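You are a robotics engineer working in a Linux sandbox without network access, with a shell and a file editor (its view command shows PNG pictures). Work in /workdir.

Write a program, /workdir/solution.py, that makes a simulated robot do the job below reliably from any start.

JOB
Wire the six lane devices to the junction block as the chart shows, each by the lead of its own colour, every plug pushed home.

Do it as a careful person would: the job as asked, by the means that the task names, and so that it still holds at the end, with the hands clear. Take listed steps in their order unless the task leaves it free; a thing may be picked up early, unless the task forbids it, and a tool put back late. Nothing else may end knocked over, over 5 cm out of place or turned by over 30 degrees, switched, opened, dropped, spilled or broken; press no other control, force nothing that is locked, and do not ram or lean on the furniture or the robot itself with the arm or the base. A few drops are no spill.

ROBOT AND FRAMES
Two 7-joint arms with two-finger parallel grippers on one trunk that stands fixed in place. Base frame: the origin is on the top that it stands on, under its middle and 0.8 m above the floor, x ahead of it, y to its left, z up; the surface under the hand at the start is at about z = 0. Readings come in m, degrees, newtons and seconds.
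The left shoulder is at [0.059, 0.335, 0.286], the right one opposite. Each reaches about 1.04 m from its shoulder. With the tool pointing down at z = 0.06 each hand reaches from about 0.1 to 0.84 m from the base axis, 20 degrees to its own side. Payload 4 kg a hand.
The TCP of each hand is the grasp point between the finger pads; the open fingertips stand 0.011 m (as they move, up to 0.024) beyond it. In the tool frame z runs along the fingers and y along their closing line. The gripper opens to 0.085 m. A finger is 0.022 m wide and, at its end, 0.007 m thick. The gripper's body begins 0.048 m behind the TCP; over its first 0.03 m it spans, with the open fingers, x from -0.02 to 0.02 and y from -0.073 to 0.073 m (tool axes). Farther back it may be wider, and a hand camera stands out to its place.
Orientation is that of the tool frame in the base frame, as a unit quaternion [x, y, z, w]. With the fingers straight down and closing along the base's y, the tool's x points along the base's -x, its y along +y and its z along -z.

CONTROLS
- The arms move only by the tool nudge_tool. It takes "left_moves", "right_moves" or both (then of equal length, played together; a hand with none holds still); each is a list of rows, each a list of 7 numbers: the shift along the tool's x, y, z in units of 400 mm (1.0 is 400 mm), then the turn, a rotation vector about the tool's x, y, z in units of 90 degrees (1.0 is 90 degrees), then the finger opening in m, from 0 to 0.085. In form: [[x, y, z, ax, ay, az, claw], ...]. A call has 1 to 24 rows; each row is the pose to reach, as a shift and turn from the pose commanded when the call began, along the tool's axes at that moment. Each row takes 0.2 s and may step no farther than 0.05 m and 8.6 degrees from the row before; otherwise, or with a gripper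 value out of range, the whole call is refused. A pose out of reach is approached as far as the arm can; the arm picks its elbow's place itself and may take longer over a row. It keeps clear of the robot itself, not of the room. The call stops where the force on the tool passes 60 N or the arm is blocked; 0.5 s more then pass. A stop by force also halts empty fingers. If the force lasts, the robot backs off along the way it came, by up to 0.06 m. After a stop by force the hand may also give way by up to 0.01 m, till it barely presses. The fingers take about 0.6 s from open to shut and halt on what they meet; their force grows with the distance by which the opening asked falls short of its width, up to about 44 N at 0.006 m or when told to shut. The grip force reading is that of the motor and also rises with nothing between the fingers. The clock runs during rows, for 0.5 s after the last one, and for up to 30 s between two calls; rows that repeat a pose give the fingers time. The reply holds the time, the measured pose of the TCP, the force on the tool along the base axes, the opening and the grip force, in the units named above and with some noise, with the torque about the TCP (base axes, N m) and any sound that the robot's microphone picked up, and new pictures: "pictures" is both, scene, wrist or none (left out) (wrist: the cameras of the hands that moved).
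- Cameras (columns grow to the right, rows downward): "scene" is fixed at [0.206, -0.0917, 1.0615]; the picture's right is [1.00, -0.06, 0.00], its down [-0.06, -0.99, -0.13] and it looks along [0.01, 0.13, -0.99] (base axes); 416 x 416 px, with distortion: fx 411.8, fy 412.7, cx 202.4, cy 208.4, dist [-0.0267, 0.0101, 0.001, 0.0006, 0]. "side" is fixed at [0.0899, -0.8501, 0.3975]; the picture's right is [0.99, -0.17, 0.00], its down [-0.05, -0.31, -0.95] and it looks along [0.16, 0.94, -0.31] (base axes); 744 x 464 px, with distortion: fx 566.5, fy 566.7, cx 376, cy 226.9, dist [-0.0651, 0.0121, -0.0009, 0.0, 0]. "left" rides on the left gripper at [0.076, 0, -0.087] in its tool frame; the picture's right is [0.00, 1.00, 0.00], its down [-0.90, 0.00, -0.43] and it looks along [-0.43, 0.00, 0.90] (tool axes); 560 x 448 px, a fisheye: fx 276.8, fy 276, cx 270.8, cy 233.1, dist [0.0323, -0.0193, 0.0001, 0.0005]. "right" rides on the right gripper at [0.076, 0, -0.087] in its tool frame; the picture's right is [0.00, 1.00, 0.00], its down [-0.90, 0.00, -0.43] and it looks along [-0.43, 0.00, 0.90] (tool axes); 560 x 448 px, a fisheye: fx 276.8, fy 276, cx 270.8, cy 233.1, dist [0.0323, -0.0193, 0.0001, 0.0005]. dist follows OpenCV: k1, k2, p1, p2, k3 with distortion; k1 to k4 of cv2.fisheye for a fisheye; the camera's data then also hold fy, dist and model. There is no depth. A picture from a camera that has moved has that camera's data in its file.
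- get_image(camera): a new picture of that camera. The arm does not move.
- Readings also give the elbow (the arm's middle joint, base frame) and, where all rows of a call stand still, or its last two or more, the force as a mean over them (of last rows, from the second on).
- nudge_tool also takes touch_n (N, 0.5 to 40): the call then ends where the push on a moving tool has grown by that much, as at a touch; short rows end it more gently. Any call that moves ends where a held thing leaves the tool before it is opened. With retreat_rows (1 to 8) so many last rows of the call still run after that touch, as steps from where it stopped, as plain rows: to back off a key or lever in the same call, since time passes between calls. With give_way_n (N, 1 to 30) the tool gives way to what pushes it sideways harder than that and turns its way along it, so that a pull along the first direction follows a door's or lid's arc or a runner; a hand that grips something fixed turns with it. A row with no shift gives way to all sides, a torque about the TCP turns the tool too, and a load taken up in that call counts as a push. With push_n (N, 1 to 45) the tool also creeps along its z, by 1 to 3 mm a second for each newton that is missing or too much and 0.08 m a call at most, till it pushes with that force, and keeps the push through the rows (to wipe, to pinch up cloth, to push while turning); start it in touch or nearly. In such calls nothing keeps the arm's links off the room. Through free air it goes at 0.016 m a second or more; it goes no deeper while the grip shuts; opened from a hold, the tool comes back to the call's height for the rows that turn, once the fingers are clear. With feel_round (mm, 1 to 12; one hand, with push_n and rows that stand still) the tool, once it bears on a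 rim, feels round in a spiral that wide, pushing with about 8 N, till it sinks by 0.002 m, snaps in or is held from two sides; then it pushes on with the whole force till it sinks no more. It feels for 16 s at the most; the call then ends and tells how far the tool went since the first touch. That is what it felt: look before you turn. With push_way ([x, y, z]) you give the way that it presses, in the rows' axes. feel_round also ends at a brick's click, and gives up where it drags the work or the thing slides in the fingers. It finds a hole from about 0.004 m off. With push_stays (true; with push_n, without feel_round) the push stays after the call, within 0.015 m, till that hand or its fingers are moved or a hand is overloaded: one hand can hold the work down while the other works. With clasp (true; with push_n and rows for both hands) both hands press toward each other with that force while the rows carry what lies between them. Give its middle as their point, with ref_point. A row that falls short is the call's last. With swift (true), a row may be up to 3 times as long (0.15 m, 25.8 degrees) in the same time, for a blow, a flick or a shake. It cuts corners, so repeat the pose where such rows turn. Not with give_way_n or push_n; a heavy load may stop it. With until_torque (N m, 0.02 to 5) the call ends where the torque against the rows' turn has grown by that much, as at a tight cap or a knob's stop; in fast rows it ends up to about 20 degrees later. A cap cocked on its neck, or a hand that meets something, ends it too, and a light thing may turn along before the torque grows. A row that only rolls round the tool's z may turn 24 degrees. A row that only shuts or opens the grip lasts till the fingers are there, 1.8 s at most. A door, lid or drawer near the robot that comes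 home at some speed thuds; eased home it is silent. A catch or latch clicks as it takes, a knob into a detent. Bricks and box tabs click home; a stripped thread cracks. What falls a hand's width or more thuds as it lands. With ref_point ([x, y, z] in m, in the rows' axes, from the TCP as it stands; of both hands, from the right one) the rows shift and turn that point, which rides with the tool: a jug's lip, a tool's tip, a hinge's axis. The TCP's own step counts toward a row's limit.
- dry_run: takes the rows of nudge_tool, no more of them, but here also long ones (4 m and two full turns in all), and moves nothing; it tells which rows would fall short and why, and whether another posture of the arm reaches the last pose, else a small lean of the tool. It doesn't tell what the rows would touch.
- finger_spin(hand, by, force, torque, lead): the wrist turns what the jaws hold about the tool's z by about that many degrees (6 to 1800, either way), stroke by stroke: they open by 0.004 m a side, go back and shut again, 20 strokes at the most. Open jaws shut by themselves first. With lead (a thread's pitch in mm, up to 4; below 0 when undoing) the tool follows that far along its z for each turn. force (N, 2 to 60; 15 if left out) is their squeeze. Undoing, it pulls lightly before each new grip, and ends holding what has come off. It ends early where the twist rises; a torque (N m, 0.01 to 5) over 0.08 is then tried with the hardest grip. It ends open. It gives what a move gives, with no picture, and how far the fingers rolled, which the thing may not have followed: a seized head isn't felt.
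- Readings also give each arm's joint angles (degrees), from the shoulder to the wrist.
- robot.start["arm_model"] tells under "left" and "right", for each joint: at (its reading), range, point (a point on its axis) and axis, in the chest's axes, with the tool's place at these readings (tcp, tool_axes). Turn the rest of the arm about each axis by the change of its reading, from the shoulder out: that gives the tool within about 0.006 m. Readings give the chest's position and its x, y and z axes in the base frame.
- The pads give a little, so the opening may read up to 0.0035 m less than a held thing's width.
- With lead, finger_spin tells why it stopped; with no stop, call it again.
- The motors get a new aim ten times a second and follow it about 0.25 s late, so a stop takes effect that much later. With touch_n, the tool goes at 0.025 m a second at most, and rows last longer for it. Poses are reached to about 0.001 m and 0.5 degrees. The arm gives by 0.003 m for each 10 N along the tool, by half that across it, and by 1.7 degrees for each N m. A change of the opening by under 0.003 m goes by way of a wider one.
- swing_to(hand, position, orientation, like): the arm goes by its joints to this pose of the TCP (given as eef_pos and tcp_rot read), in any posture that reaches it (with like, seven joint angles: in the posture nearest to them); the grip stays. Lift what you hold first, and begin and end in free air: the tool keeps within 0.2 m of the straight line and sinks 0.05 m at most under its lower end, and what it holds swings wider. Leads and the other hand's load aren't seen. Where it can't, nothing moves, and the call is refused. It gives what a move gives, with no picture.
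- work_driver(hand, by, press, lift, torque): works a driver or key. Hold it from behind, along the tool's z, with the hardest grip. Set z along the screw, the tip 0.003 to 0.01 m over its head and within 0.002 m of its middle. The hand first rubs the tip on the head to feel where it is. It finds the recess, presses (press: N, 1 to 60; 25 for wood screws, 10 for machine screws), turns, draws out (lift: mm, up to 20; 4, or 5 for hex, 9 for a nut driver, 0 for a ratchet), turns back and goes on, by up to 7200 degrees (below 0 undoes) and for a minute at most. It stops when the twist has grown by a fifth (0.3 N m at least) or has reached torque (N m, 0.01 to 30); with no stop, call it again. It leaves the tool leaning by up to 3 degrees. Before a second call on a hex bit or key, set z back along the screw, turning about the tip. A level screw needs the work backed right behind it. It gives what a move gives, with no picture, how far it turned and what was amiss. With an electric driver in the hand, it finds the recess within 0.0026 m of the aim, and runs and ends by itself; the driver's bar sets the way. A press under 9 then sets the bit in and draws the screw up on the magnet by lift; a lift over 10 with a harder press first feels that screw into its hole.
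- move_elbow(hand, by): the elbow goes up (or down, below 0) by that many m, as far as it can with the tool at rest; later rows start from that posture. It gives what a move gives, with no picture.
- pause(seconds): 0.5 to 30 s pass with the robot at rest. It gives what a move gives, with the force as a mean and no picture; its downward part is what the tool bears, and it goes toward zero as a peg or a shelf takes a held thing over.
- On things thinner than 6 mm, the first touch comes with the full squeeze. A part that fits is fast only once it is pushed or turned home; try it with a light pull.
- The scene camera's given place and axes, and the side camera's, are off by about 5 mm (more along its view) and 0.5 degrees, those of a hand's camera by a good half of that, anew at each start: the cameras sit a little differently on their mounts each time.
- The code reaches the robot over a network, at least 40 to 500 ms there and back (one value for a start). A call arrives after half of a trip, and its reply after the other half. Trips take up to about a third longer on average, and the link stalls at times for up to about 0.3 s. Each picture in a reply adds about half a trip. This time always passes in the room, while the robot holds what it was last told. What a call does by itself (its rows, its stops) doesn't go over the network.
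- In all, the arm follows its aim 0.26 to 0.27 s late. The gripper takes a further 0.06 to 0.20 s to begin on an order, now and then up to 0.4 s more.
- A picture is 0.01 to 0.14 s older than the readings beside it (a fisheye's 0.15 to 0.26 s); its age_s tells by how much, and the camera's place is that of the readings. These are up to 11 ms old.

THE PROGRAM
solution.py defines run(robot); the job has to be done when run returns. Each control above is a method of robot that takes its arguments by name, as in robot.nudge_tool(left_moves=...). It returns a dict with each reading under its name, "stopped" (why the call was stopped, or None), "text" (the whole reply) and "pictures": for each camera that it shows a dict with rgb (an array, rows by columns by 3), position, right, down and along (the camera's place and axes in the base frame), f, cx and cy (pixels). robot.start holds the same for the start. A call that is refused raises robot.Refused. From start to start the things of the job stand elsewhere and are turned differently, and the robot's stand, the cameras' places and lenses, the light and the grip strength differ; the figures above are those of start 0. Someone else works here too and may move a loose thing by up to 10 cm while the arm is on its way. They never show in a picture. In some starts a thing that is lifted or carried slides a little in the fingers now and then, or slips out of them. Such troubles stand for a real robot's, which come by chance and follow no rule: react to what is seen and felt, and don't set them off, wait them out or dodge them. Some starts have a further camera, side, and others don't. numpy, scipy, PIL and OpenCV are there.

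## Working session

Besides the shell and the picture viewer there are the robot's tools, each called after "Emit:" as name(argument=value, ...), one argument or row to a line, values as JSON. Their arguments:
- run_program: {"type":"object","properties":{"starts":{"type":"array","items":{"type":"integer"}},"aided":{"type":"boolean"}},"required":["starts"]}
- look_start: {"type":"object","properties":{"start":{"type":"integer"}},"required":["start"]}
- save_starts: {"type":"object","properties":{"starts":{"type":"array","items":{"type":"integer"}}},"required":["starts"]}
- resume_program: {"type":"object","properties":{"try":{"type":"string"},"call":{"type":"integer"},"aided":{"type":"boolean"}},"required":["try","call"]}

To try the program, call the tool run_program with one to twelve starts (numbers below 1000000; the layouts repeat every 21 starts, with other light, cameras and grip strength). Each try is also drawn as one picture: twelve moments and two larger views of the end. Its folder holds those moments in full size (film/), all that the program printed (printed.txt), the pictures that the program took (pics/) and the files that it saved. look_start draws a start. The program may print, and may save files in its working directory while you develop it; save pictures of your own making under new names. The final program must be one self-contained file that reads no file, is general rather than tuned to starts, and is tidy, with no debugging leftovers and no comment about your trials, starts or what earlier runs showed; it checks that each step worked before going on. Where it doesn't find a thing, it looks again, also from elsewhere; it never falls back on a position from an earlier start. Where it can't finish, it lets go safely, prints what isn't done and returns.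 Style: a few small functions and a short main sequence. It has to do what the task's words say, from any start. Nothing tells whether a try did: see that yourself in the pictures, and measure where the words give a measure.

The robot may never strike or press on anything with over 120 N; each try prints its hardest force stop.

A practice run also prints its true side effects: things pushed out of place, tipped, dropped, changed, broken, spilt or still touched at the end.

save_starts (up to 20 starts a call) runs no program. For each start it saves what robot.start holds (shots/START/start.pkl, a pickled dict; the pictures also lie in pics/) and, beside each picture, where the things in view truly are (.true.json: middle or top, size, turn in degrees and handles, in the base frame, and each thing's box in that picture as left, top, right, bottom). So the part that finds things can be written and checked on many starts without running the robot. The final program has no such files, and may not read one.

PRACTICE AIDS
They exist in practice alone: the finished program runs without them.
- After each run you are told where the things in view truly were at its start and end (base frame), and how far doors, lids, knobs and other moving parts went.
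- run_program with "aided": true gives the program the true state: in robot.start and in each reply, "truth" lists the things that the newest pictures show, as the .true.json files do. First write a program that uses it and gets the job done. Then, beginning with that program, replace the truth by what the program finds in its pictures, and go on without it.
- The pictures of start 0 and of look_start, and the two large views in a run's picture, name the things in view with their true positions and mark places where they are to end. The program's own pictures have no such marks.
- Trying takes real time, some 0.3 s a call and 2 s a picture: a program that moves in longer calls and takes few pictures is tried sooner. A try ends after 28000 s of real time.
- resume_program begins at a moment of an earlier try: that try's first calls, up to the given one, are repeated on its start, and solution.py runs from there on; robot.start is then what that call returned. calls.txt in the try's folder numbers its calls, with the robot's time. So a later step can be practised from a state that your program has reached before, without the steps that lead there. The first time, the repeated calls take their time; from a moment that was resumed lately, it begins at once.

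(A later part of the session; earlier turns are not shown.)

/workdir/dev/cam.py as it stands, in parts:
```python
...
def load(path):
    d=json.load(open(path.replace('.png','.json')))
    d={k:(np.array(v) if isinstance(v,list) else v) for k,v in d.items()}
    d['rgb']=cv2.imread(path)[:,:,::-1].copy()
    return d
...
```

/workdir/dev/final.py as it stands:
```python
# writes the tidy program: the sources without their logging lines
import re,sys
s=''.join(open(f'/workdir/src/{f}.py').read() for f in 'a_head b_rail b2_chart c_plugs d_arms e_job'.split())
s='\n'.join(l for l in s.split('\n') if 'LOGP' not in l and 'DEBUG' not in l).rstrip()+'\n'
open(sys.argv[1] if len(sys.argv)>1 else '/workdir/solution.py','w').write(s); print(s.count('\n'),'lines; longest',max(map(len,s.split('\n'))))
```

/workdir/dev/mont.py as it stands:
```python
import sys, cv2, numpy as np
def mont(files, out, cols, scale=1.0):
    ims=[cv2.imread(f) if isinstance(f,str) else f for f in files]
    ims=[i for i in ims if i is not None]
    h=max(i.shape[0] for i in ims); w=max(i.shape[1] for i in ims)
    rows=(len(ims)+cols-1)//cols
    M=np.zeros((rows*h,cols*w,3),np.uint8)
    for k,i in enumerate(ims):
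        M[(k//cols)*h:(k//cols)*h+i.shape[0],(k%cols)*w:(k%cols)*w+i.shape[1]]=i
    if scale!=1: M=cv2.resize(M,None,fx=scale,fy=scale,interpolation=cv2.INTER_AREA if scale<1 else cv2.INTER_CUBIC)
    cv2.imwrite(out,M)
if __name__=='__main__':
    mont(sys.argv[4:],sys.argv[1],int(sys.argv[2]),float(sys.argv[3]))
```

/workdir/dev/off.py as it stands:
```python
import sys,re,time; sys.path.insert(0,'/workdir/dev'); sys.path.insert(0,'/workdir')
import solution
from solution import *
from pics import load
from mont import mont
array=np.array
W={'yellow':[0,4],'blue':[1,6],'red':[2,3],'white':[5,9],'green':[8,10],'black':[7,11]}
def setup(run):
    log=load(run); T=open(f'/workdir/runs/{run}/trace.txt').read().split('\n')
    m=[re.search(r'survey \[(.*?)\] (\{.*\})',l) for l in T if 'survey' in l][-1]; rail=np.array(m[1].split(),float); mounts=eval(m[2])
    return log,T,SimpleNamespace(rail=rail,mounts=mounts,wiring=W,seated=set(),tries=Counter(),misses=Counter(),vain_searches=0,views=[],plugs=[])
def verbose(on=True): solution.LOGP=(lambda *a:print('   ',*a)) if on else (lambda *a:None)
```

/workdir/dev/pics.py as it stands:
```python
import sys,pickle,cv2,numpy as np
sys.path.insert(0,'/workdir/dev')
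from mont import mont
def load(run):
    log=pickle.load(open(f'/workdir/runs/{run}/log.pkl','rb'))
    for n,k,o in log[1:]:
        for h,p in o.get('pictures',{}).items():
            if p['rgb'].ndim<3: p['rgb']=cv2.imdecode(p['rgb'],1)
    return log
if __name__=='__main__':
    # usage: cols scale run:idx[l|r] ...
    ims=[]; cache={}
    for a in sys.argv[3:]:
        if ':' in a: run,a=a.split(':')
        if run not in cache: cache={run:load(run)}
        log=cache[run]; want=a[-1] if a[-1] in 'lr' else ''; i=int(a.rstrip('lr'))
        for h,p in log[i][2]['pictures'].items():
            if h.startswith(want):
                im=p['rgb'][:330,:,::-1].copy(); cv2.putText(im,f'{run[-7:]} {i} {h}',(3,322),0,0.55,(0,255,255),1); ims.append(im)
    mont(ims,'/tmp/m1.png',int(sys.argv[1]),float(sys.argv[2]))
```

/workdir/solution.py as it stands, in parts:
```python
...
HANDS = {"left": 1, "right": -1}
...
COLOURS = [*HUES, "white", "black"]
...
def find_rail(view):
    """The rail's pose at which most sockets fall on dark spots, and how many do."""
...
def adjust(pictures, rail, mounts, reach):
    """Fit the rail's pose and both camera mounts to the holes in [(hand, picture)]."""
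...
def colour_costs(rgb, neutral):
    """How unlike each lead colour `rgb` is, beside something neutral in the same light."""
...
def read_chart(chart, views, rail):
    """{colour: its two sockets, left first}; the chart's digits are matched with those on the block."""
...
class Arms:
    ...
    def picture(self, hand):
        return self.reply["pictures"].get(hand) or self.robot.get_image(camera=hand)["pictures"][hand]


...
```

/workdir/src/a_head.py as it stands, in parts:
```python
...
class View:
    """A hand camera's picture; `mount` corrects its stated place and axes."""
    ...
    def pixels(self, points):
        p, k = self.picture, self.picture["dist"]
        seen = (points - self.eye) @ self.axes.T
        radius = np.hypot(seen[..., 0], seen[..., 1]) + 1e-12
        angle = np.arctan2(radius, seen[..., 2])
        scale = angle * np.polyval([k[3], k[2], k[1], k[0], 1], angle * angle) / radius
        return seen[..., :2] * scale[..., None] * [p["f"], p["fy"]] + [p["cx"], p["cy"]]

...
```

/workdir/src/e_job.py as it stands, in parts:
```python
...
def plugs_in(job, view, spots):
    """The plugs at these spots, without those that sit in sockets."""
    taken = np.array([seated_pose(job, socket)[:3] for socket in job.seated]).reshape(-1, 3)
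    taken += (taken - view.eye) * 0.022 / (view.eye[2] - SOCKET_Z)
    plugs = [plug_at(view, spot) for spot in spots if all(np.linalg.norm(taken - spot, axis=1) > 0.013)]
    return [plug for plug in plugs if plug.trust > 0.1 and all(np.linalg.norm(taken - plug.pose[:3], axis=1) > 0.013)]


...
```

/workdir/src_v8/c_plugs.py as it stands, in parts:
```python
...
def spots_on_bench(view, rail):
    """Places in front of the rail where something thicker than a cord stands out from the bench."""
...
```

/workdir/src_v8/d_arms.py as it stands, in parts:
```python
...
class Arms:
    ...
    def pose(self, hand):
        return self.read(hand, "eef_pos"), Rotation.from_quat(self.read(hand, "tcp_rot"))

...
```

View /tmp/m1.png

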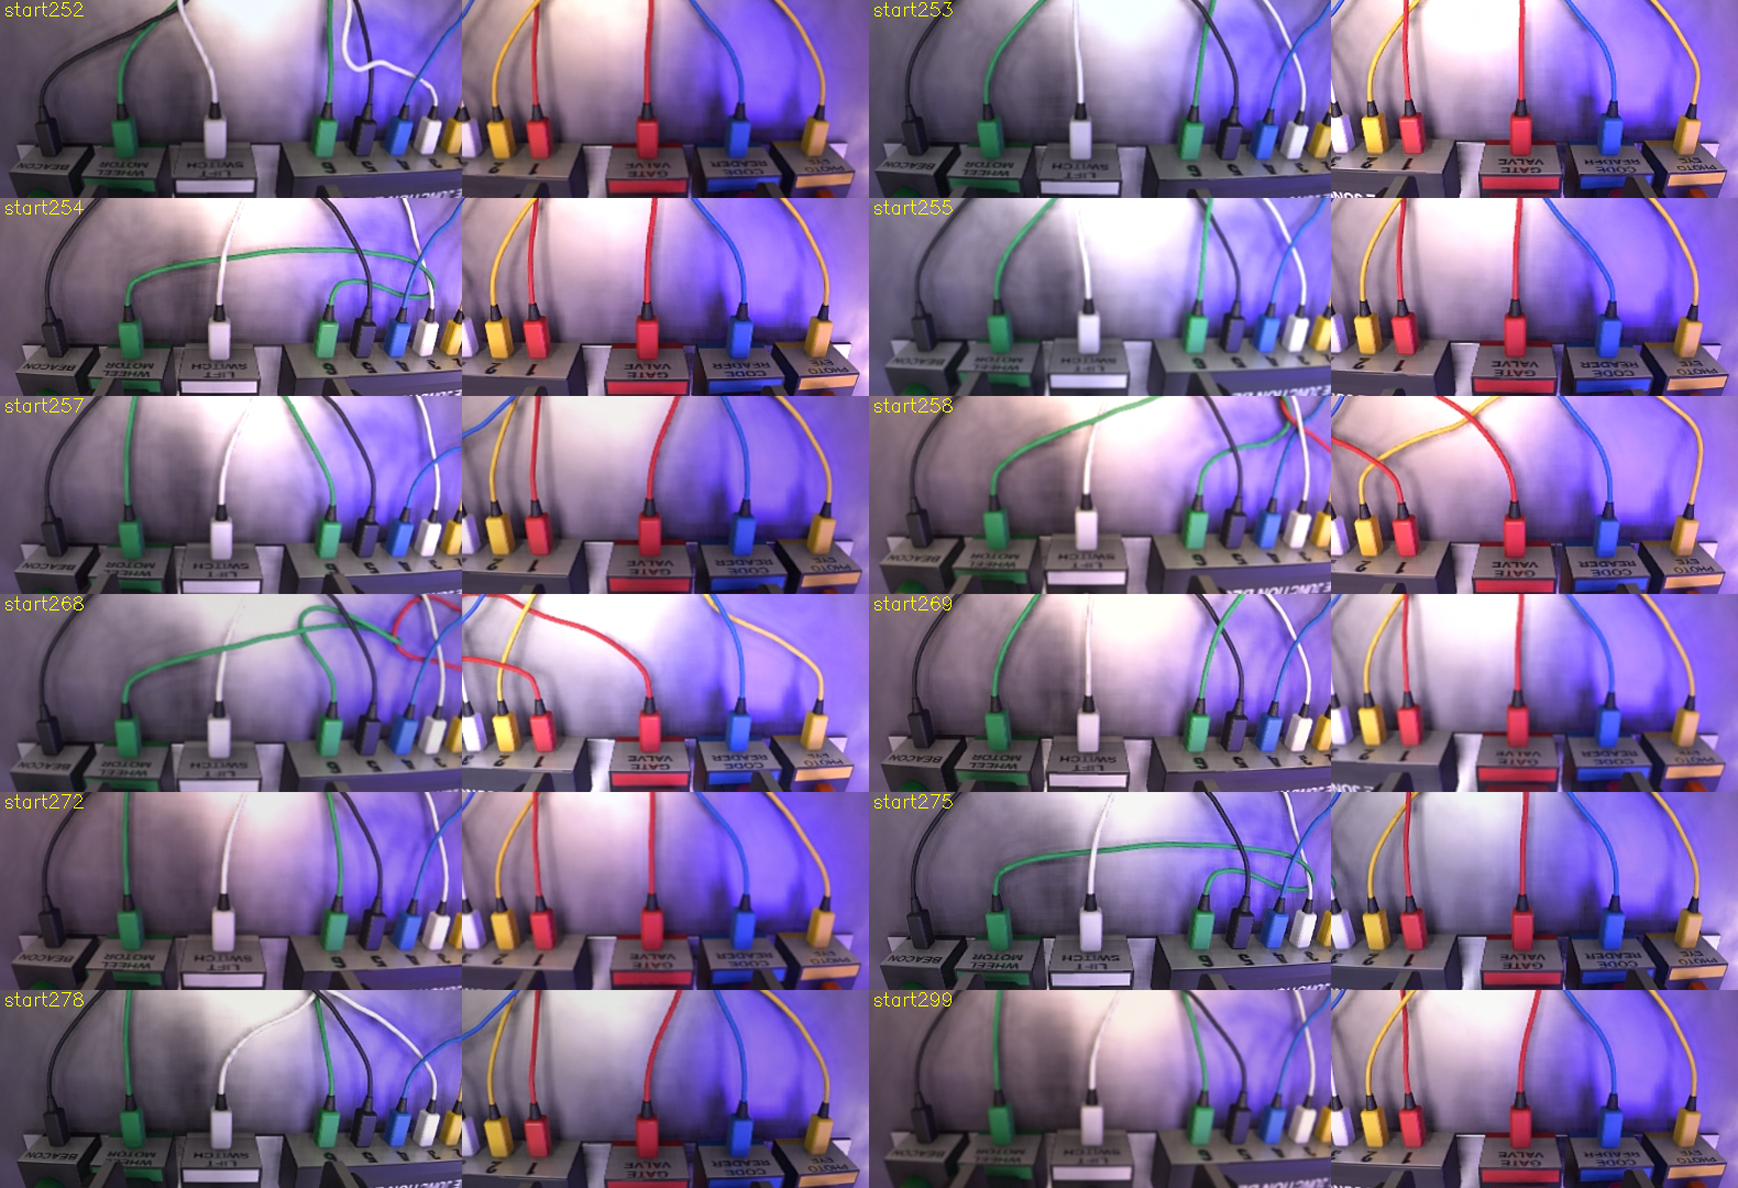

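```bash
cd /workdir && grep -E '^\[(2[5-9][0-9]|30[0-9]) ' runs/026_start252/trace.txt | grep -vE 'pull|DRY' | cut -c1-230 | head -40; python3 - <<'E'
import sys; sys.path.insert(0,'/workdir/dev')
from off import *
verbose(False)
log,T,job=setup('026_start252')
idx=[i for i in range(276,302) if len(log[i][2].get('pictures',{}))]
print(idx)
job.seated=set(range(12))-{8}
for i in idx:
    for h,p in log[i][2]['pictures'].items():
        v=View(p,job.mounts[h]); P=plugs_in(job,v,spots_on_bench(v,job.rail))
        print(i,h,[(q.colour,(q.pose[:2]*1000).round().tolist(),round(q.pose[3]),round(float(q.trust),2)) for q in P if q.colour=='green'])
E
```

```text
[256 633s] plugs yel(292,191,46)85 gre(312,-264,-59)33
[257 640s] plugs yel(292,191,46)96 gre(285,-50,51)43
[258 648s] plugs yel(292,191,46)100 gre(285,-50,51)43
[258 648s] costs yel0:1.74 gre8:2.79
[258 648s] >>> yellow 0
[260 655s] grip Grip(hand='left', lean=0, flip=0)
[262 658s] hover [([0.2929, 0.1907, 0.008, 45.5013, 0.0], 0.77), ([0.2928, 0.1907, 0.008, 45.9453, 0.0], 0.77), ([0.293, 0.1906, 0.008, 45.5144, 0.0], 0.77)] [ 0.0006  0.     -0.7379] [0.79]
[262 658s] straight 157 best [18] misses 0
[263 658s] entry [0.043 0.014] 0.0 behind 0 Grip(hand='left', lean=0, flip=0)
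[265 664s] down [0.0002 0.0004 0.0004] [-0.5  0.   0.4]
[269 671s] pick [0.0001 0.0011 0.0015] 0.016 [-0.3  0.   0.4]
[274 684s] STOP stopped in row 2 (left hand): the force on the tool changed by as much as was asked; the commanded pose now lies on the row's line, as far along as the tool got
[274 684s] push [-0.0171  0.3093  0.0539] [-1.9 -0.7 -0.1] snap
[281 698s] plugs 
[282 705s] plugs 
[283 712s] plugs 
[284 719s] plugs 
[285 726s] plugs 
[286 733s] home? 0 yellow yellow 0.71 [-0.0003  0.0005 -0.3783] [0.71 0.1  6.25 0.17 0.11]
[286 733s] home? 4 yellow yellow 0.72 [-0.0005 -0.0008 -0.2759] [0.72 0.05 8.98 0.08 0.05]
[286 733s] home? 1 blue blue 0.69 [-0.0002 -0.0004  1.6506] [0.69 0.21 6.49 0.14 0.09]
[286 733s] home? 6 blue blue 0.69 [ 0.0003 -0.0006 -3.7605] [0.69 0.09 6.41 0.1  0.07]
[286 733s] home? 2 red red 0.72 [ 0.     -0.0003  0.2603] [0.72 0.01 5.   0.18 0.17]
[286 733s] home? 3 red red 0.7 [ 0.0002 -0.0006 -1.2209] [0.7  0.   5.32 0.12 0.08]
[286 733s] home? 5 white white 0.73 [-0.0002 -0.0006 -4.1658] [ 0.73  0.   11.95  0.05  0.02]
[286 733s] home? 9 white white 0.78 [ 0.0001 -0.      0.1366] [0.78 0.02 9.38 0.11 0.09]
[286 733s] home? 8 green white 0.0 [-0.002   0.0034 -4.0679] [0.28 0.69 1.06 0.83 0.82]
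[293 747s] FELT 8 False True
[293 747s] home? 10 green green 0.59 [ 0.      0.0002 -0.6422] [0.61 0.24 3.32 0.22 0.15]
[293 747s] home? 7 black blue 0.33 [-0.0002 -0.      0.9389] [0.69 0.57 1.38 0.25 0.24]
[293 747s] home? 11 black black 0.65 [-0.0006  0.0017 -2.5487] [0.65 0.   3.33 0.1  0.07]
[294 749s] plugs 
[295 756s] plugs gre(284,-55,-130)30
[296 764s] plugs gre(285,-51,49)52
[296 764s] costs gre8:1.15
[296 764s] >>> green 8
[298 771s] grip Grip(hand='right', lean=0, flip=0)
[300 774s] hover [([0.2855, -0.0501, 0.008, 47.7829, 0.0], 0.32)] [0.0004 0.0015 0.6836] [0.71]
[300 774s] straight 109 best [20] misses 0
[301 774s] entry [-0.02  0.  ] 0.024 behind 0 Grip(hand='right', lean=0, flip=0)
[281, 282, 283, 284, 285, 286, 294, 295, 296, 300]
281 right [('green', [285.0, -50.0], 50, 0.31)]
281 left []
282 right []
282 left [('green', [284.0, -51.0], -123, 0.1)]
283 right []
283 left []
284 right []
284 left []
285 right [('green', [260.0, -222.0], 170, 0.19), ('green', [260.0, -221.0], 170, 0.2)]
285 left []
286 right []
286 left []
294 right [('green', [285.0, -52.0], 49, 0.19)]
294 left []
295 right [('green', [285.0, -52.0], 52, 0.2)]
295 left []
296 right [('green', [285.0, -51.0], 49, 0.38)]
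296 left []
300 right []
```

```bash
cd /workdir && python3 - <<'E'
import sys; sys.path.insert(0,'/workdir/dev')
from off import *
verbose(False)
log,T,job=setup('026_start252')
ims=[]
for i,h in [(281,'right'),(282,'left'),(283,'right'),(284,'right'),(285,'right'),(294,'right'),(296,'right'),(300,'right')]:
    p=log[i][2]['pictures'][h]; v=View(p,job.mounts[h]); u,w=np.int32(v.pixels(np.array([0.285,-0.05,0.008])))
    im=cv2.copyMakeBorder(p['rgb'][:,:,::-1],60,60,60,60,0)[w+10:w+110,u+10:u+110]
    im=cv2.resize(im,None,fx=3.5,fy=3.5,interpolation=cv2.INTER_CUBIC); cv2.putText(im,f'{i} {h}',(3,16),0,0.55,(0,255,255),1); ims.append(im)
mont(ims,'/tmp/m1.png',4,1.0)
E
```

```text
(no output)
```

View /tmp/m1.png

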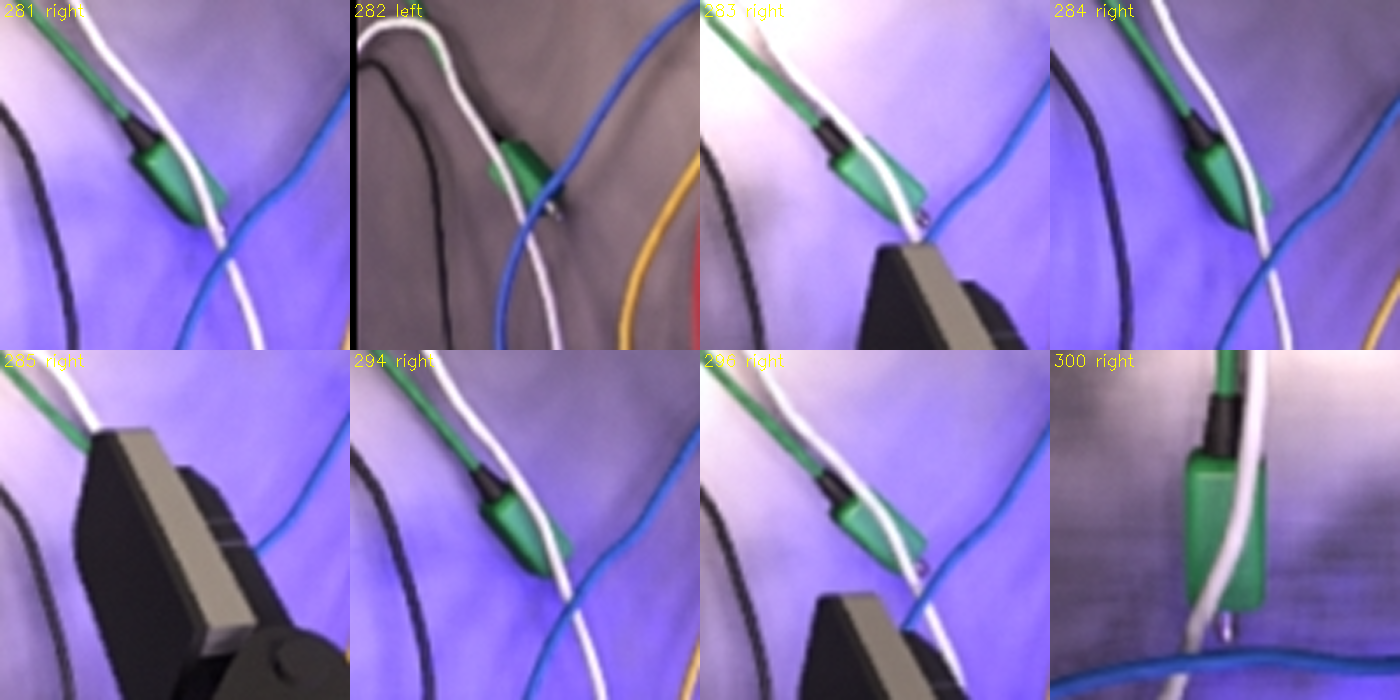

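```bash
cd /workdir && cp -r src src_v9 && python3 dev/final.py && python3 -c "import solution" && (grep -nE 'LOGP|DEBUG|open\(|pickle|truth|feels_home' solution.py; cp solution.py dev/final_v9.py; md5sum solution.py; diff dev/final_v8.py solution.py)
```

```text
988 lines; longest 130
9fd804a4bf7a2977be3bbe326d91db6a  solution.py
5c5
< pull. At the end every socket is checked by sight and, where that leaves a doubt, by touch.
---
> pull. At the end every plug is pressed home once more and checked by sight and, where that leaves a doubt, by touch.
842,843c842,843
< def push_home(job, hand):
<     """Push the held plug inward till it bears; True if it then stands a light pull."""
---
> def push_home(job, hand, test=True):
>     """Push the held plug inward till it bears; False if it is tested by a light pull and gives."""
846,847c846
<     home = press(arms, hand, inward, 6)
<     fast = home - press(arms, hand, inward, -6) < 0.0026
---
>     fast = not test or press(arms, hand, inward, 6) - press(arms, hand, inward, -6) < 0.0026
849c848
<         press(arms, hand, inward, 10)
---
>         press(arms, hand, inward, 15)
923,924c922,923
< def feels_home(job, socket):
<     """Take hold of whatever sits in a socket, push it home and try it."""
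---
> def reseat(job, socket, test=True):
>     """Take hold of whatever sits in a socket and push it home; True if a plug is there and stays."""
932c931
<     fast = arms.pose(hand)[0][2] < position[2] + 0.005 and arms.grip(hand, SHUT) > 0.013 and push_home(job, hand)
---
>     fast = arms.pose(hand)[0][2] < position[2] + 0.005 and arms.grip(hand, SHUT) > 0.013 and push_home(job, hand, test)
945c944
<                 (job.seated.add if feels_home(job, socket) else job.seated.discard)(socket)
---
>                 (job.seated.add if reseat(job, socket) else job.seated.discard)(socket)
959a959,961
>         if len(job.seated) == 12:   # a cord can draw its plug a little way out, unheard and unseen
>             for socket in range(12):
>                 reseat(job, socket, test=False)
```

Emit:
run_program(
  starts=[420,421,422,423,424,425,426,427,428,429,430,431],
)

```text
start 420: the program ran to its end; ended at 848 s after 426 calls; force stops 0; side effects: none; picture: runs/027_start420/film.png
truly, at the start (base frame, m): yellow lead middle [0.143, 0.175, 0.003]; yellow plug middle [0.271, 0.19, 0.008], turned -101.0 degrees; yellow plug middle [0.255, 0.111, 0.008], turned -101.0 degrees; blue lead middle [0.227, 0.327, 0.003]; blue plug middle [0.355, 0.316, 0.008], turned -113.0 degrees; blue plug middle [0.323, 0.242, 0.008], turned -113.0 degrees; red lead middle [0.223, 0.1, 0.004]; red plug middle [0.35, 0.078, 0.008], turned -118.0 degrees; red plug middle [0.312, 0.008, 0.008], turned -118.0 degrees; white lead middle [0.143, -0.22, 0.004]; white plug middle [0.275, -0.192, 0.008], turned -97.0 degrees; white plug middle [0.251, -0.285, 0.008], turned -96.0 degrees; green lead middle [0.166, -0.119, 0.003]; green plug middle [0.275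, -0.052, 0.008], turned -76.0 degrees; green plug middle [0.295, -0.13, 0.008], turned -75.0 degrees; black lead middle [0.224, -0.294, 0.003]
truly, at the end (base frame, m): yellow lead middle [0.279, 0.141, 0.015]; yellow plug middle [0.383, 0.27, 0.03], turned -90.0 degrees; yellow plug middle [0.382, 0.012, 0.03], turned -92.0 degrees; blue lead middle [0.278, 0.071, 0.017]; blue plug middle [0.383, 0.2, 0.03], turned -90.0 degrees; blue plug middle [0.383, -0.057, 0.03], turned -91.0 degrees; red lead middle [0.262, 0.09, 0.012]; red plug middle [0.383, 0.13, 0.029], turned -90.0 degrees; red plug middle [0.383, 0.046, 0.03], turned -92.0 degrees; white lead middle [0.298, -0.148, 0.02]; white plug middle [0.383, -0.022, 0.03], turned -92.0 degrees; white plug middle [0.382, -0.21, 0.029], turned -90.0 degrees; green lead middle [0.269, -0.19, 0.012]; green plug middle [0.383, -0.125, 0.03], turned -90.0 degrees; green plug middle [0.382, -0.28, 0.029], turned -90.0 degrees; black lead middle [0.289, -0.203, 0.014]
All six leads are wired as the chart shows.

start 421: the program ran to its end; ended at 49 s after 17 calls; force stops 0; side effects: none; picture: runs/027_start421/film.png
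truly, at the start (base frame, m): yellow lead middle [0.23, 0.188, 0.003]; yellow plug middle [0.348, 0.238, 0.008], turned -85.0 degrees; yellow plug middle [0.355, 0.158, 0.008], turned -85.0 degrees; blue lead middle [0.28, 0.338, 0.003]; blue plug middle [0.405, 0.366, 0.008], turned -96.0 degrees; blue plug middle [0.397, 0.286, 0.008], turned -96.0 degrees; red lead middle [0.209, 0.077, 0.003]; red plug middle [0.335, 0.102, 0.008], turned -97.0 degrees; red plug middle [0.325, 0.023, 0.008], turned -97.0 degrees; white lead middle [0.2, -0.216, 0.003]; white plug middle [0.307, -0.145, 0.008], turned -74.0 degrees; white plug middle [0.328, -0.222, 0.008], turned -74.0 degrees; green lead middle [0.286, -0.082, 0.003]; green plug middle [0.408, -0.04, 0.008], turned -89.0 degrees; green plug middle [0.409, -0.12, 0.008], turned -89.0 degrees; black lead middle [0.243, -0.407, 0.003]
truly, at the end (base frame, m): yellow lead middle [0.23, 0.188, 0.003]; yellow plug middle [0.348, 0.238, 0.008], turned -85.0 degrees; yellow plug middle [0.355, 0.158, 0.008], turned -85.0 degrees; blue lead middle [0.28, 0.338, 0.003]; blue plug middle [0.405, 0.366, 0.008], turned -96.0 degrees; blue plug middle [0.397, 0.286, 0.008], turned -96.0 degrees; red lead middle [0.209, 0.077, 0.003]; red plug middle [0.335, 0.102, 0.008], turned -97.0 degrees; red plug middle [0.325, 0.023, 0.008], turned -97.0 degrees; white lead middle [0.2, -0.216, 0.003]; white plug middle [0.307, -0.145, 0.008], turned -74.0 degrees; white plug middle [0.328, -0.222, 0.008], turned -74.0 degrees; green lead middle [0.286, -0.082, 0.003]; green plug middle [0.408, -0.04, 0.008], turned -89.0 degrees; green plug middle [0.409, -0.12, 0.008], turned -89.0 degrees; black lead middle [0.243, -0.407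, 0.003]
Looking again: the colours on the chart or on the devices are not clear.
Looking again: the colours on the chart or on the devices are not clear.
Looking again: the colours on the chart or on the devices are not clear.
Giving up: the chart cannot be read.
Not done: the red, yellow, green, blue, white, black lead(s).

start 422: the program ran to its end; ended at 858 s after 426 calls; force stops 0; side effects: none; picture: runs/027_start422/film.png
truly, at the start (base frame, m): yellow lead middle [0.146, 0.186, 0.005]; yellow plug middle [0.276, 0.183, 0.008], turned -108.0 degrees; yellow plug middle [0.247, 0.109, 0.008], turned -110.0 degrees; blue lead middle [0.156, 0.238, 0.003]; blue plug middle [0.263, 0.307, 0.008], turned -77.0 degrees; blue plug middle [0.286, 0.23, 0.008], turned -74.0 degrees; red lead middle [0.15, -0.019, 0.003]; red plug middle [0.278, -0.021, 0.008], turned -109.0 degrees; red plug middle [0.252, -0.096, 0.008], turned -109.0 degrees; white lead middle [0.109, -0.187, 0.003]; white plug middle [0.236, -0.168, 0.008], turned -99.0 degrees; white plug middle [0.223, -0.246, 0.008], turned -99.0 degrees; green lead middle [0.224, -0.134, 0.006]; green plug middle [0.335, -0.081, 0.008], turned -79.0 degrees; green plug middle [0.35, -0.16, 0.008], turned -79.0 degrees; black lead middle [0.217, -0.349, 0.003]
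truly, at the end (base frame, m): yellow lead middle [0.279, 0.139, 0.016]; yellow plug middle [0.383, 0.27, 0.03], turned -90.0 degrees; yellow plug middle [0.383, 0.011, 0.03], turned -90.0 degrees; blue lead middle [0.278, 0.071, 0.019]; blue plug middle [0.383, 0.2, 0.03], turned -90.0 degrees; blue plug middle [0.383, -0.057, 0.03], turned -90.0 degrees; red lead middle [0.263, 0.098, 0.012]; red plug middle [0.383, 0.13, 0.03], turned -90.0 degrees; red plug middle [0.383, 0.045, 0.03], turned -90.0 degrees; white lead middle [0.268, -0.12, 0.011]; white plug middle [0.383, -0.024, 0.03], turned -88.0 degrees; white plug middle [0.383, -0.21, 0.03], turned -90.0 degrees; green lead middle [0.332, -0.133, 0.023]; green plug middle [0.383, -0.125, 0.03], turned -91.0 degrees; green plug middle [0.383, -0.28, 0.03], turned -91.0 degrees; black lead middle [0.279, -0.22, 0.015]
All six leads are wired as the chart shows.

start 423: the program ran to its end; ended at 832 s after 404 calls; force stops 0; side effects: none; picture: runs/027_start423/film.png
truly, at the start (base frame, m): yellow lead middle [0.166, 0.122, 0.003]; yellow plug middle [0.281, 0.179, 0.008], turned -82.0 degrees; yellow plug middle [0.292, 0.099, 0.008], turned -82.0 degrees; blue lead middle [0.207, 0.362, 0.003]; blue plug middle [0.335, 0.35, 0.008], turned -113.0 degrees; blue plug middle [0.303, 0.277, 0.008], turned -113.0 degrees; red lead middle [0.198, 0.008, 0.003]; red plug middle [0.315, 0.062, 0.008], turned -84.0 degrees; red plug middle [0.324, -0.018, 0.008], turned -84.0 degrees; white lead middle [0.22, -0.259, 0.004]; white plug middle [0.332, -0.184, 0.008], turned -75.0 degrees; white plug middle [0.342, -0.267, 0.009], turned -70.0 degrees; green lead middle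 [0.199, -0.093, 0.003]; green plug middle [0.324, -0.062, 0.008], turned -94.0 degrees; green plug middle [0.318, -0.141, 0.008], turned -94.0 degrees; black lead middle [0.221, -0.286, 0.005]
truly, at the end (base frame, m): yellow lead middle [0.285, 0.128, 0.016]; yellow plug middle [0.383, 0.27, 0.03], turned -90.0 degrees; yellow plug middle [0.383, 0.012, 0.03], turned -92.0 degrees; blue lead middle [0.279, 0.079, 0.018]; blue plug middle [0.383, 0.2, 0.03], turned -90.0 degrees; blue plug middle [0.383, -0.057, 0.03], turned -91.0 degrees; red lead middle [0.262, 0.083, 0.013]; red plug middle [0.383, 0.13, 0.03], turned -90.0 degrees; red plug middle [0.383, 0.045, 0.03], turned -92.0 degrees; white lead middle [0.272, -0.137, 0.015]; white plug middle [0.383, -0.023, 0.03], turned -90.0 degrees; white plug middle [0.383, -0.21, 0.03], turned -90.0 degrees; green lead middle [0.269, -0.182, 0.015]; green plug middle [0.383, -0.125, 0.03], turned -90.0 degrees; green plug middle [0.383, -0.28, 0.03], turned -90.0 degrees; black lead middle [0.279, -0.219, 0.017]
All six leads are wired as the chart shows.

start 424: the program ran to its end; ended at 722 s after 377 calls; force stops 0; side effects: none; picture: runs/027_start424/film.png
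truly, at the start (base frame, m): yellow lead middle [0.246, 0.123, 0.004]; yellow plug middle [0.35, 0.198, 0.008], turned -72.0 degrees; yellow plug middle [0.374, 0.122, 0.008], turned -74.0 degrees; blue lead middle [0.259, 0.298, 0.003]; blue plug middle [0.38, 0.34, 0.008], turned -89.0 degrees; blue plug middle [0.382, 0.26, 0.008], turned -89.0 degrees; red lead middle [0.32, 0.076, 0.003]; red plug middle [0.448, 0.079, 0.008], turned -107.0 degrees; red plug middle [0.425, 0.003, 0.008], turned -107.0 degrees; white lead middle [0.305, -0.124, 0.003]; white plug middle [0.442, -0.112, 0.008], turned -96.0 degrees; white plug middle [0.407, -0.181, 0.008], turned -98.0 degrees; green lead middle [0.307, -0.098, 0.004]; green plug middle [0.43, -0.061, 0.008], turned -91.0 degrees; green plug middle [0.429, -0.141, 0.008], turned -92.0 degrees; black lead middle [0.304, -0.362, 0.003]
truly, at the end (base frame, m): yellow lead middle [0.379, 0.139, 0.016]; yellow plug middle [0.483, 0.27, 0.03], turned -90.0 degrees; yellow plug middle [0.483, 0.011, 0.03], turned -90.0 degrees; blue lead middle [0.378, 0.072, 0.018]; blue plug middle [0.483, 0.2, 0.03], turned -90.0 degrees; blue plug middle [0.483, -0.057, 0.03], turned -91.0 degrees; red lead middle [0.363, 0.094, 0.012]; red plug middle [0.483, 0.13, 0.03], turned -90.0 degrees; red plug middle [0.483, 0.045, 0.03], turned -91.0 degrees; white lead middle [0.368, -0.115, 0.013]; white plug middle [0.483, -0.023, 0.03], turned -91.0 degrees; white plug middle [0.483, -0.21, 0.03], turned -90.0 degrees; green lead middle [0.365, -0.203, 0.012]; green plug middle [0.483, -0.125, 0.03], turned -90.0 degrees; green plug middle [0.483, -0.28, 0.03], turned -90.0 degrees; black lead middle [0.379, -0.219, 0.017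]
All six leads are wired as the chart shows.

start 425: the program ran to its end; ended at 901 s after 416 calls; force stops 0; side effects: none; picture: runs/027_start425/film.png
truly, at the start (base frame, m): yellow lead middle [0.171, 0.057, 0.003]; yellow plug middle [0.299, 0.043, 0.008], turned -114.0 degrees; yellow plug middle [0.266, -0.03, 0.008], turned -114.0 degrees; blue lead middle [0.196, 0.189, 0.003]; blue plug middle [0.304, 0.258, 0.008], turned -75.0 degrees; blue plug middle [0.324, 0.181, 0.008], turned -75.0 degrees; red lead middle [0.278, 0.007, 0.007]; red plug middle [0.391, 0.058, 0.008], turned -81.0 degrees; red plug middle [0.403, -0.021, 0.008], turned -81.0 degrees; white lead middle [0.122, -0.188, 0.003]; white plug middle [0.245, -0.151, 0.008], turned -91.0 degrees; white plug middle [0.244, -0.231, 0.008], turned -91.0 degrees; green lead middle [0.272, -0.146, 0.003]; green plug middle [0.399, -0.099, 0.008], turned -99.0 degrees; green plug middle [0.387, -0.178, 0.008], turned -99.0 degrees; black lead middle [0.278, -0.302, 0.003]
truly, at the end (base frame, m): yellow lead middle [0.329, 0.09, 0.016]; yellow plug middle [0.433, 0.22, 0.029], turned -90.0 degrees; yellow plug middle [0.433, -0.039, 0.03], turned -90.0 degrees; blue lead middle [0.327, 0.022, 0.017]; blue plug middle [0.433, 0.15, 0.03], turned -90.0 degrees; blue plug middle [0.432, -0.106, 0.03], turned -93.0 degrees; red lead middle [0.314, 0.041, 0.012]; red plug middle [0.433, 0.08, 0.03], turned -90.0 degrees; red plug middle [0.433, -0.005, 0.03], turned -91.0 degrees; white lead middle [0.329, -0.198, 0.017]; white plug middle [0.433, -0.073, 0.03], turned -90.0 degrees; white plug middle [0.432, -0.26, 0.031], turned -90.0 degrees; green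 lead middle [0.32, -0.275, 0.013]; green plug middle [0.433, -0.175, 0.03], turned -90.0 degrees; green plug middle [0.432, -0.33, 0.029], turned -90.0 degrees; black lead middle [0.332, -0.257, 0.015]
All six leads are wired as the chart shows.

start 426: the program ran to its end; ended at 929 s after 460 calls; force stops 0; side effects: none; picture: runs/027_start426/film.png
truly, at the start (base frame, m): yellow lead middle [0.142, 0.041, 0.003]; yellow plug middle [0.253, 0.105, 0.008], turned -78.0 degrees; yellow plug middle [0.27, 0.026, 0.008], turned -78.0 degrees; blue lead middle [0.263, 0.196, 0.003]; blue plug middle [0.348, 0.292, 0.008], turned -60.0 degrees; blue plug middle [0.388, 0.222, 0.008], turned -60.0 degrees; red lead middle [0.195, -0.062, 0.003]; red plug middle [0.318, -0.03, 0.008], turned -93.0 degrees; red plug middle [0.315, -0.11, 0.008], turned -94.0 degrees; white lead middle [0.231, -0.228, 0.003]; white plug middle [0.355, -0.195, 0.008], turned -93.0 degrees; white plug middle [0.351, -0.275, 0.008], turned -93.0 degrees; green lead middle [0.226, -0.098, 0.004]; green plug middle [0.352, -0.068, 0.008], turned -95.0 degrees; green plug middle [0.345, -0.148, 0.008], turned -95.0 degrees; black lead middle [0.256, -0.374, 0.003]
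truly, at the end (base frame, m): yellow lead middle [0.339, 0.155, 0.012]; yellow plug middle [0.433, 0.27, 0.03], turned -61.0 degrees; yellow plug middle [0.433, 0.011, 0.03], turned -91.0 degrees; blue lead middle [0.328, 0.073, 0.015]; blue plug middle [0.433, 0.2, 0.03], turned -90.0 degrees; blue plug middle [0.433, -0.057, 0.03], turned -92.0 degrees; red lead middle [0.339, 0.031, 0.016]; red plug middle [0.433, 0.13, 0.03], turned -90.0 degrees; red plug middle [0.433, 0.045, 0.03], turned -90.0 degrees; white lead middle [0.318, -0.117, 0.015]; white plug middle [0.433, -0.023, 0.03], turned -91.0 degrees; white plug middle [0.432, -0.21, 0.03], turned -90.0 degrees; green lead middle [0.352, -0.144, 0.019]; green plug middle [0.432, -0.125, 0.029], turned -90.0 degrees; green plug middle [0.433, -0.28, 0.03], turned -90.0 degrees; black lead middle [0.329, -0.22, 0.015]
All six leads are wired as the chart shows.

start 427: the program ran to its end; ended at 841 s after 447 calls; force stops 0; side effects: none; picture: runs/027_start427/film.png
truly, at the start (base frame, m): yellow lead middle [0.173, 0.166, 0.003]; yellow plug middle [0.288, 0.222, 0.008], turned -82.0 degrees; yellow plug middle [0.3, 0.143, 0.008], turned -82.0 degrees; blue lead middle [0.272, 0.28, 0.003]; blue plug middle [0.364, 0.37, 0.008], turned -64.0 degrees; blue plug middle [0.399, 0.298, 0.008], turned -64.0 degrees; red lead middle [0.194, -0.01, 0.004]; red plug middle [0.315, 0.034, 0.008], turned -87.0 degrees; red plug middle [0.318, -0.046, 0.008], turned -89.0 degrees; white lead middle [0.248, -0.209, 0.003]; white plug middle [0.355, -0.137, 0.008], turned -74.0 degrees; white plug middle [0.377, -0.214, 0.008], turned -74.0 degrees; green lead middle [0.266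, -0.069, 0.003]; green plug middle [0.377, -0.005, 0.008], turned -81.0 degrees; green plug middle [0.393, -0.083, 0.008], turned -80.0 degrees; black lead middle [0.209, -0.336, 0.003]
truly, at the end (base frame, m): yellow lead middle [0.329, 0.191, 0.012]; yellow plug middle [0.433, 0.32, 0.029], turned -90.0 degrees; yellow plug middle [0.432, 0.061, 0.029], turned -90.0 degrees; blue lead middle [0.328, 0.123, 0.014]; blue plug middle [0.433, 0.25, 0.029], turned -90.0 degrees; blue plug middle [0.432, -0.007, 0.03], turned -91.0 degrees; red lead middle [0.317, 0.132, 0.014]; red plug middle [0.433, 0.18, 0.029], turned -90.0 degrees; red plug middle [0.432, 0.096, 0.03], turned -93.0 degrees; white lead middle [0.317, -0.069, 0.014]; white plug middle [0.433, 0.026, 0.03], turned -88.0 degrees; white plug middle [0.433, -0.16, 0.03], turned -90.0 degrees; green lead middle [0.316, -0.143, 0.012]; green plug middle [0.432, -0.075, 0.029], turned -90.0 degrees; green plug middle [0.432, -0.23, 0.029], turned -90.0 degrees; black lead middle [0.329, -0.17, 0.016]
All six leads are wired as the chart shows.

start 428: the program ran to its end; ended at 894 s after 397 calls; force stops 0; side effects: none; picture: runs/027_start428/film.png
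truly, at the start (base frame, m): yellow lead middle [0.176, 0.02, 0.003]; yellow plug middle [0.302, 0.05, 0.008], turned -95.0 degrees; yellow plug middle [0.294, -0.029, 0.008], turned -95.0 degrees; blue lead middle [0.106, 0.107, 0.003]; blue plug middle [0.204, 0.187, 0.008], turned -66.0 degrees; blue plug middle [0.235, 0.113, 0.008], turned -72.0 degrees; red lead middle [0.206, -0.026, 0.004]; red plug middle [0.328, 0.012, 0.008], turned -90.0 degrees; red plug middle [0.328, -0.068, 0.008], turned -90.0 degrees; white lead middle [0.099, -0.141, 0.003]; white plug middle [0.227, -0.155, 0.008], turned -114.0 degrees; white plug middle [0.194, -0.228, 0.008], turned -114.0 degrees; green lead middle [0.208, -0.247, 0.003]; green plug middle [0.311, -0.171, 0.008], turned -72.0 degrees; green plug middle [0.337, -0.247, 0.008], turned -72.0 degrees; black lead middle [0.229, -0.473, 0.003]
truly, at the end (base frame, m): yellow lead middle [0.282, 0.078, 0.016]; yellow plug middle [0.383, 0.22, 0.03], turned -90.0 degrees; yellow plug middle [0.383, -0.038, 0.03], turned -92.0 degrees; blue lead middle [0.279, 0.032, 0.018]; blue plug middle [0.383, 0.15, 0.03], turned -90.0 degrees; blue plug middle [0.383, -0.107, 0.03], turned -92.0 degrees; red lead middle [0.262, 0.041, 0.012]; red plug middle [0.383, 0.08, 0.03], turned -90.0 degrees; red plug middle [0.383, -0.005, 0.03], turned -92.0 degrees; white lead middle [0.268, -0.165, 0.014]; white plug middle [0.383, -0.073, 0.03], turned -91.0 degrees; white plug middle [0.383, -0.26, 0.03], turned -90.0 degrees; green lead middle [0.265, -0.253, 0.012]; green plug middle [0.383, -0.175, 0.03], turned -90.0 degrees; green plug middle [0.383, -0.33, 0.03], turned -90.0 degrees; black lead middle [0.278, -0.271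, 0.018]
All six leads are wired as the chart shows.

start 429: the program ran to its end; ended at 771 s after 371 calls; force stops 0; side effects: none; picture: runs/027_start429/film.png
truly, at the start (base frame, m): yellow lead middle [0.203, 0.157, 0.006]; yellow plug middle [0.326, 0.194, 0.009], turned -86.0 degrees; yellow plug middle [0.323, 0.116, 0.008], turned -95.0 degrees; blue lead middle [0.258, 0.219, 0.005]; blue plug middle [0.334, 0.324, 0.008], turned -53.0 degrees; blue plug middle [0.38, 0.259, 0.008], turned -57.0 degrees; red lead middle [0.27, 0.147, 0.003]; red plug middle [0.4, 0.136, 0.008], turned -112.0 degrees; red plug middle [0.366, 0.064, 0.008], turned -113.0 degrees; white lead middle [0.19, -0.235, 0.003]; white plug middle [0.311, -0.193, 0.008], turned -89.0 degrees; white plug middle [0.313, -0.273, 0.008], turned -89.0 degrees; green lead middle [0.22, 0.002, 0.003]; green plug middle [0.348, 0.007, 0.008], turned -106.0 degrees; green plug middle [0.326, -0.07, 0.008], turned -106.0 degrees; black lead middle [0.229, -0.345, 0.003]
truly, at the end (base frame, m): yellow lead middle [0.329, 0.139, 0.015]; yellow plug middle [0.433, 0.27, 0.029], turned -90.0 degrees; yellow plug middle [0.433, 0.011, 0.03], turned -90.0 degrees; blue lead middle [0.328, 0.072, 0.016]; blue plug middle [0.433, 0.2, 0.03], turned -90.0 degrees; blue plug middle [0.432, -0.056, 0.03], turned -92.0 degrees; red lead middle [0.313, 0.097, 0.011]; red plug middle [0.433, 0.13, 0.029], turned -90.0 degrees; red plug middle [0.433, 0.045, 0.03], turned -91.0 degrees; white lead middle [0.318, -0.117, 0.011]; white plug middle [0.433, -0.023, 0.029], turned -90.0 degrees; white plug middle [0.432, -0.21, 0.029], turned -90.0 degrees; green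 lead middle [0.315, -0.202, 0.012]; green plug middle [0.432, -0.125, 0.029], turned -90.0 degrees; green plug middle [0.432, -0.28, 0.029], turned -90.0 degrees; black lead middle [0.328, -0.22, 0.016]
All six leads are wired as the chart shows.

start 430: the program ran to its end; ended at 707 s after 390 calls; force stops 0; side effects: none; picture: runs/027_start430/film.png
truly, at the start (base frame, m): yellow lead middle [0.229, 0.122, 0.004]; yellow plug middle [0.358, 0.126, 0.008], turned -104.0 degrees; yellow plug middle [0.334, 0.051, 0.008], turned -107.0 degrees; blue lead middle [0.308, 0.135, 0.003]; blue plug middle [0.41, 0.206, 0.008], turned -81.0 degrees; blue plug middle [0.441, 0.129, 0.008], turned -73.0 degrees; red lead middle [0.326, -0.018, 0.003]; red plug middle [0.448, 0.021, 0.008], turned -90.0 degrees; red plug middle [0.448, -0.059, 0.008], turned -90.0 degrees; white lead middle [0.291, -0.29, 0.003]; white plug middle [0.409, -0.239, 0.008], turned -85.0 degrees; white plug middle [0.416, -0.319, 0.008], turned -85.0 degrees; green lead middle [0.266, -0.15, 0.003]; green plug middle [0.389, -0.114, 0.008], turned -92.0 degrees; green plug middle [0.387, -0.194, 0.008], turned -92.0 degrees; black lead middle [0.273, -0.452, 0.003]
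truly, at the end (base frame, m): yellow lead middle [0.381, 0.085, 0.015]; yellow plug middle [0.483, 0.219, 0.03], turned -89.0 degrees; yellow plug middle [0.483, -0.039, 0.029], turned -91.0 degrees; blue lead middle [0.382, 0.04, 0.017]; blue plug middle [0.483, 0.15, 0.029], turned -90.0 degrees; blue plug middle [0.482, -0.106, 0.03], turned -93.0 degrees; red lead middle [0.377, 0.065, 0.011]; red plug middle [0.483, 0.08, 0.03], turned -90.0 degrees; red plug middle [0.483, -0.005, 0.03], turned -90.0 degrees; white lead middle [0.372, -0.185, 0.014]; white plug middle [0.483, -0.073, 0.03], turned -90.0 degrees; white plug middle [0.482, -0.26, 0.029], turned -90.0 degrees; green lead middle [0.37, -0.232, 0.013]; green plug middle [0.482, -0.175, 0.029], turned -90.0 degrees; green plug middle [0.482, -0.33, 0.029], turned -90.0 degrees; black lead middle [0.378, -0.27, 0.017]
All six leads are wired as the chart shows.

start 431: the program ran to its end; ended at 835 s after 378 calls; force stops 0; side effects: none; picture: runs/027_start431/film.png
truly, at the start (base frame, m): yellow lead middle [0.31, 0.158, 0.003]; yellow plug middle [0.443, 0.182, 0.008], turned -112.0 degrees; yellow plug middle [0.413, 0.108, 0.008], turned -112.0 degrees; blue lead middle [0.229, 0.224, 0.003]; blue plug middle [0.335, 0.296, 0.008], turned -74.0 degrees; blue plug middle [0.358, 0.219, 0.008], turned -74.0 degrees; red lead middle [0.26, 0.021, 0.003]; red plug middle [0.382, 0.065, 0.008], turned -88.0 degrees; red plug middle [0.383, -0.015, 0.008], turned -88.0 degrees; white lead middle [0.287, -0.218, 0.003]; white plug middle [0.41, -0.183, 0.008], turned -92.0 degrees; white plug middle [0.407, -0.263, 0.008], turned -92.0 degrees; green lead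 middle [0.332, -0.075, 0.003]; green plug middle [0.457, -0.036, 0.008], turned -91.0 degrees; green plug middle [0.452, -0.115, 0.008], turned -89.0 degrees; black lead middle [0.306, -0.349, 0.003]
truly, at the end (base frame, m): yellow lead middle [0.385, 0.126, 0.015]; yellow plug middle [0.483, 0.27, 0.029], turned -90.0 degrees; yellow plug middle [0.483, 0.011, 0.03], turned -91.0 degrees; blue lead middle [0.378, 0.077, 0.014]; blue plug middle [0.483, 0.2, 0.03], turned -90.0 degrees; blue plug middle [0.482, -0.057, 0.03], turned -91.0 degrees; red lead middle [0.362, 0.085, 0.013]; red plug middle [0.483, 0.13, 0.029], turned -90.0 degrees; red plug middle [0.482, 0.046, 0.03], turned -92.0 degrees; white lead middle [0.368, -0.118, 0.013]; white plug middle [0.483, -0.023, 0.03], turned -90.0 degrees; white plug middle [0.483, -0.21, 0.029], turned -90.0 degrees; green lead middle [0.365, -0.2, 0.012]; green plug middle [0.483, -0.125, 0.03], turned -90.0 degrees; green plug middle [0.483, -0.28, 0.03], turned -90.0 degrees; black lead middle [0.379, -0.22, 0.017]
All six leads are wired as the chart shows.
```

```bash
cd /workdir && cat > dev/front.py <<'E'
# rebuild calibration and chart reading from a run's pics folder
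import sys,glob,os,json,cv2,numpy as np
sys.path.insert(0,'/workdir'); sys.path.insert(0,'/workdir/dev')
import solution
from solution import *
def pic(f):
    p=json.load(open(f[:-4]+'.json')); p={k:(np.array(v) if isinstance(v,list) else v) for k,v in p.items()}
    p['rgb']=cv2.imread(f)[:,:,::-1].copy(); return p
def front(run):
    F=sorted(f for f in glob.glob(f'/workdir/runs/{run}/pics/*.png') if f.endswith(('left.png','right.png')) and not os.path.basename(f).startswith('000'))
    P=[('left' if 'left' in os.path.basename(f) else 'right',pic(f)) for f in F[:16]]
    votes,rail=max((find_rail(View(p)) for _,p in P[:2]),key=lambda f:f[0])
    mounts=dict.fromkeys(HANDS,np.zeros(6))
    for reach in (0.012,0.003): rail,mounts,support=adjust(P[:10],rail,mounts,reach)
    views=[View(p,mounts[h]) for h,p in P[:10]]
    charts=[View(p,mounts[h]) for h,p in P[10:] if p['position'][2]>0.35]
    return rail,mounts,views,charts,votes,support
if __name__=='__main__':
    rail,mounts,views,charts,votes,support=front(sys.argv[1]); print(rail,votes,support,len(charts))
    def nc(samples):
        C=np.array([colour_costs(*s) for s in samples]); r,n=linear_sum_assignment(C)
        for s,c,k in zip(samples,C,n): print('  ',s[0].round(),s[1].round(),c.round(2),COLOURS[k])
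        print(); return [COLOURS[k] for k in n]
    solution.name_colours=nc
    print(read_chart(charts[0],views,rail))
    from mont import mont
    mont([v.picture['rgb'][:,:,::-1] for v in (views[0],views[1],views[2],views[3],charts[0],charts[1] if len(charts)>1 else charts[0])],'/tmp/m1.png',3,1.0)
E
python3 dev/front.py 027_start421
```

```text
[ 0.4490526   0.0096604  -0.06912793] 11.600473 30 3
   [208. 148.  32.] [205. 172. 175.] [0.98 0.05 1.46 2.86 2.   1.  ] yellow
   [ 42.  74. 175.] [206. 173. 175.] [2.42 2.94 1.42 0.02 2.   1.  ] blue
   [180.  31.  39.] [205. 172. 172.] [0.01 0.94 2.46 2.43 2.   1.  ] red
   [214. 182. 199.] [201. 169. 169.] [2.07 3.   3.77 2.37 0.   1.  ] white
   [ 41. 115.  68.] [200. 168. 167.] [2.71 1.78 0.26 1.13 2.   1.  ] green
   [26. 20. 28.] [198. 167. 165.] [2.42 3.34 2.84 1.44 1.29 0.29] black

   [56. 40. 24.] [73. 60. 69.] [0.83 0.09 1.61 3.01 2.   1.  ] yellow
   [16. 19. 51.] [63. 58. 83.] [2.18 3.11 1.66 0.26 2.   1.  ] blue
   [64. 17. 30.] [96. 60. 73.] [0.28 1.2  2.72 2.17 2.   1.  ] red
   [90. 76. 83.] [104.  90.  94.] [1.62 2.55 4.07 2.82 0.35 0.65] white
   [24. 37. 31.] [68. 71. 69.] [3.34 2.42 0.9  1.57 1.46 0.46] green
   [21. 15. 24.] [82. 71. 78.] [2.25 3.18 3.15 1.75 1.22 0.22] black

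{'yellow': [0, 4], 'blue': [1, 6], 'red': [2, 3], 'white': [5, 9], 'green': [8, 10], 'black': [7, 11]}
```

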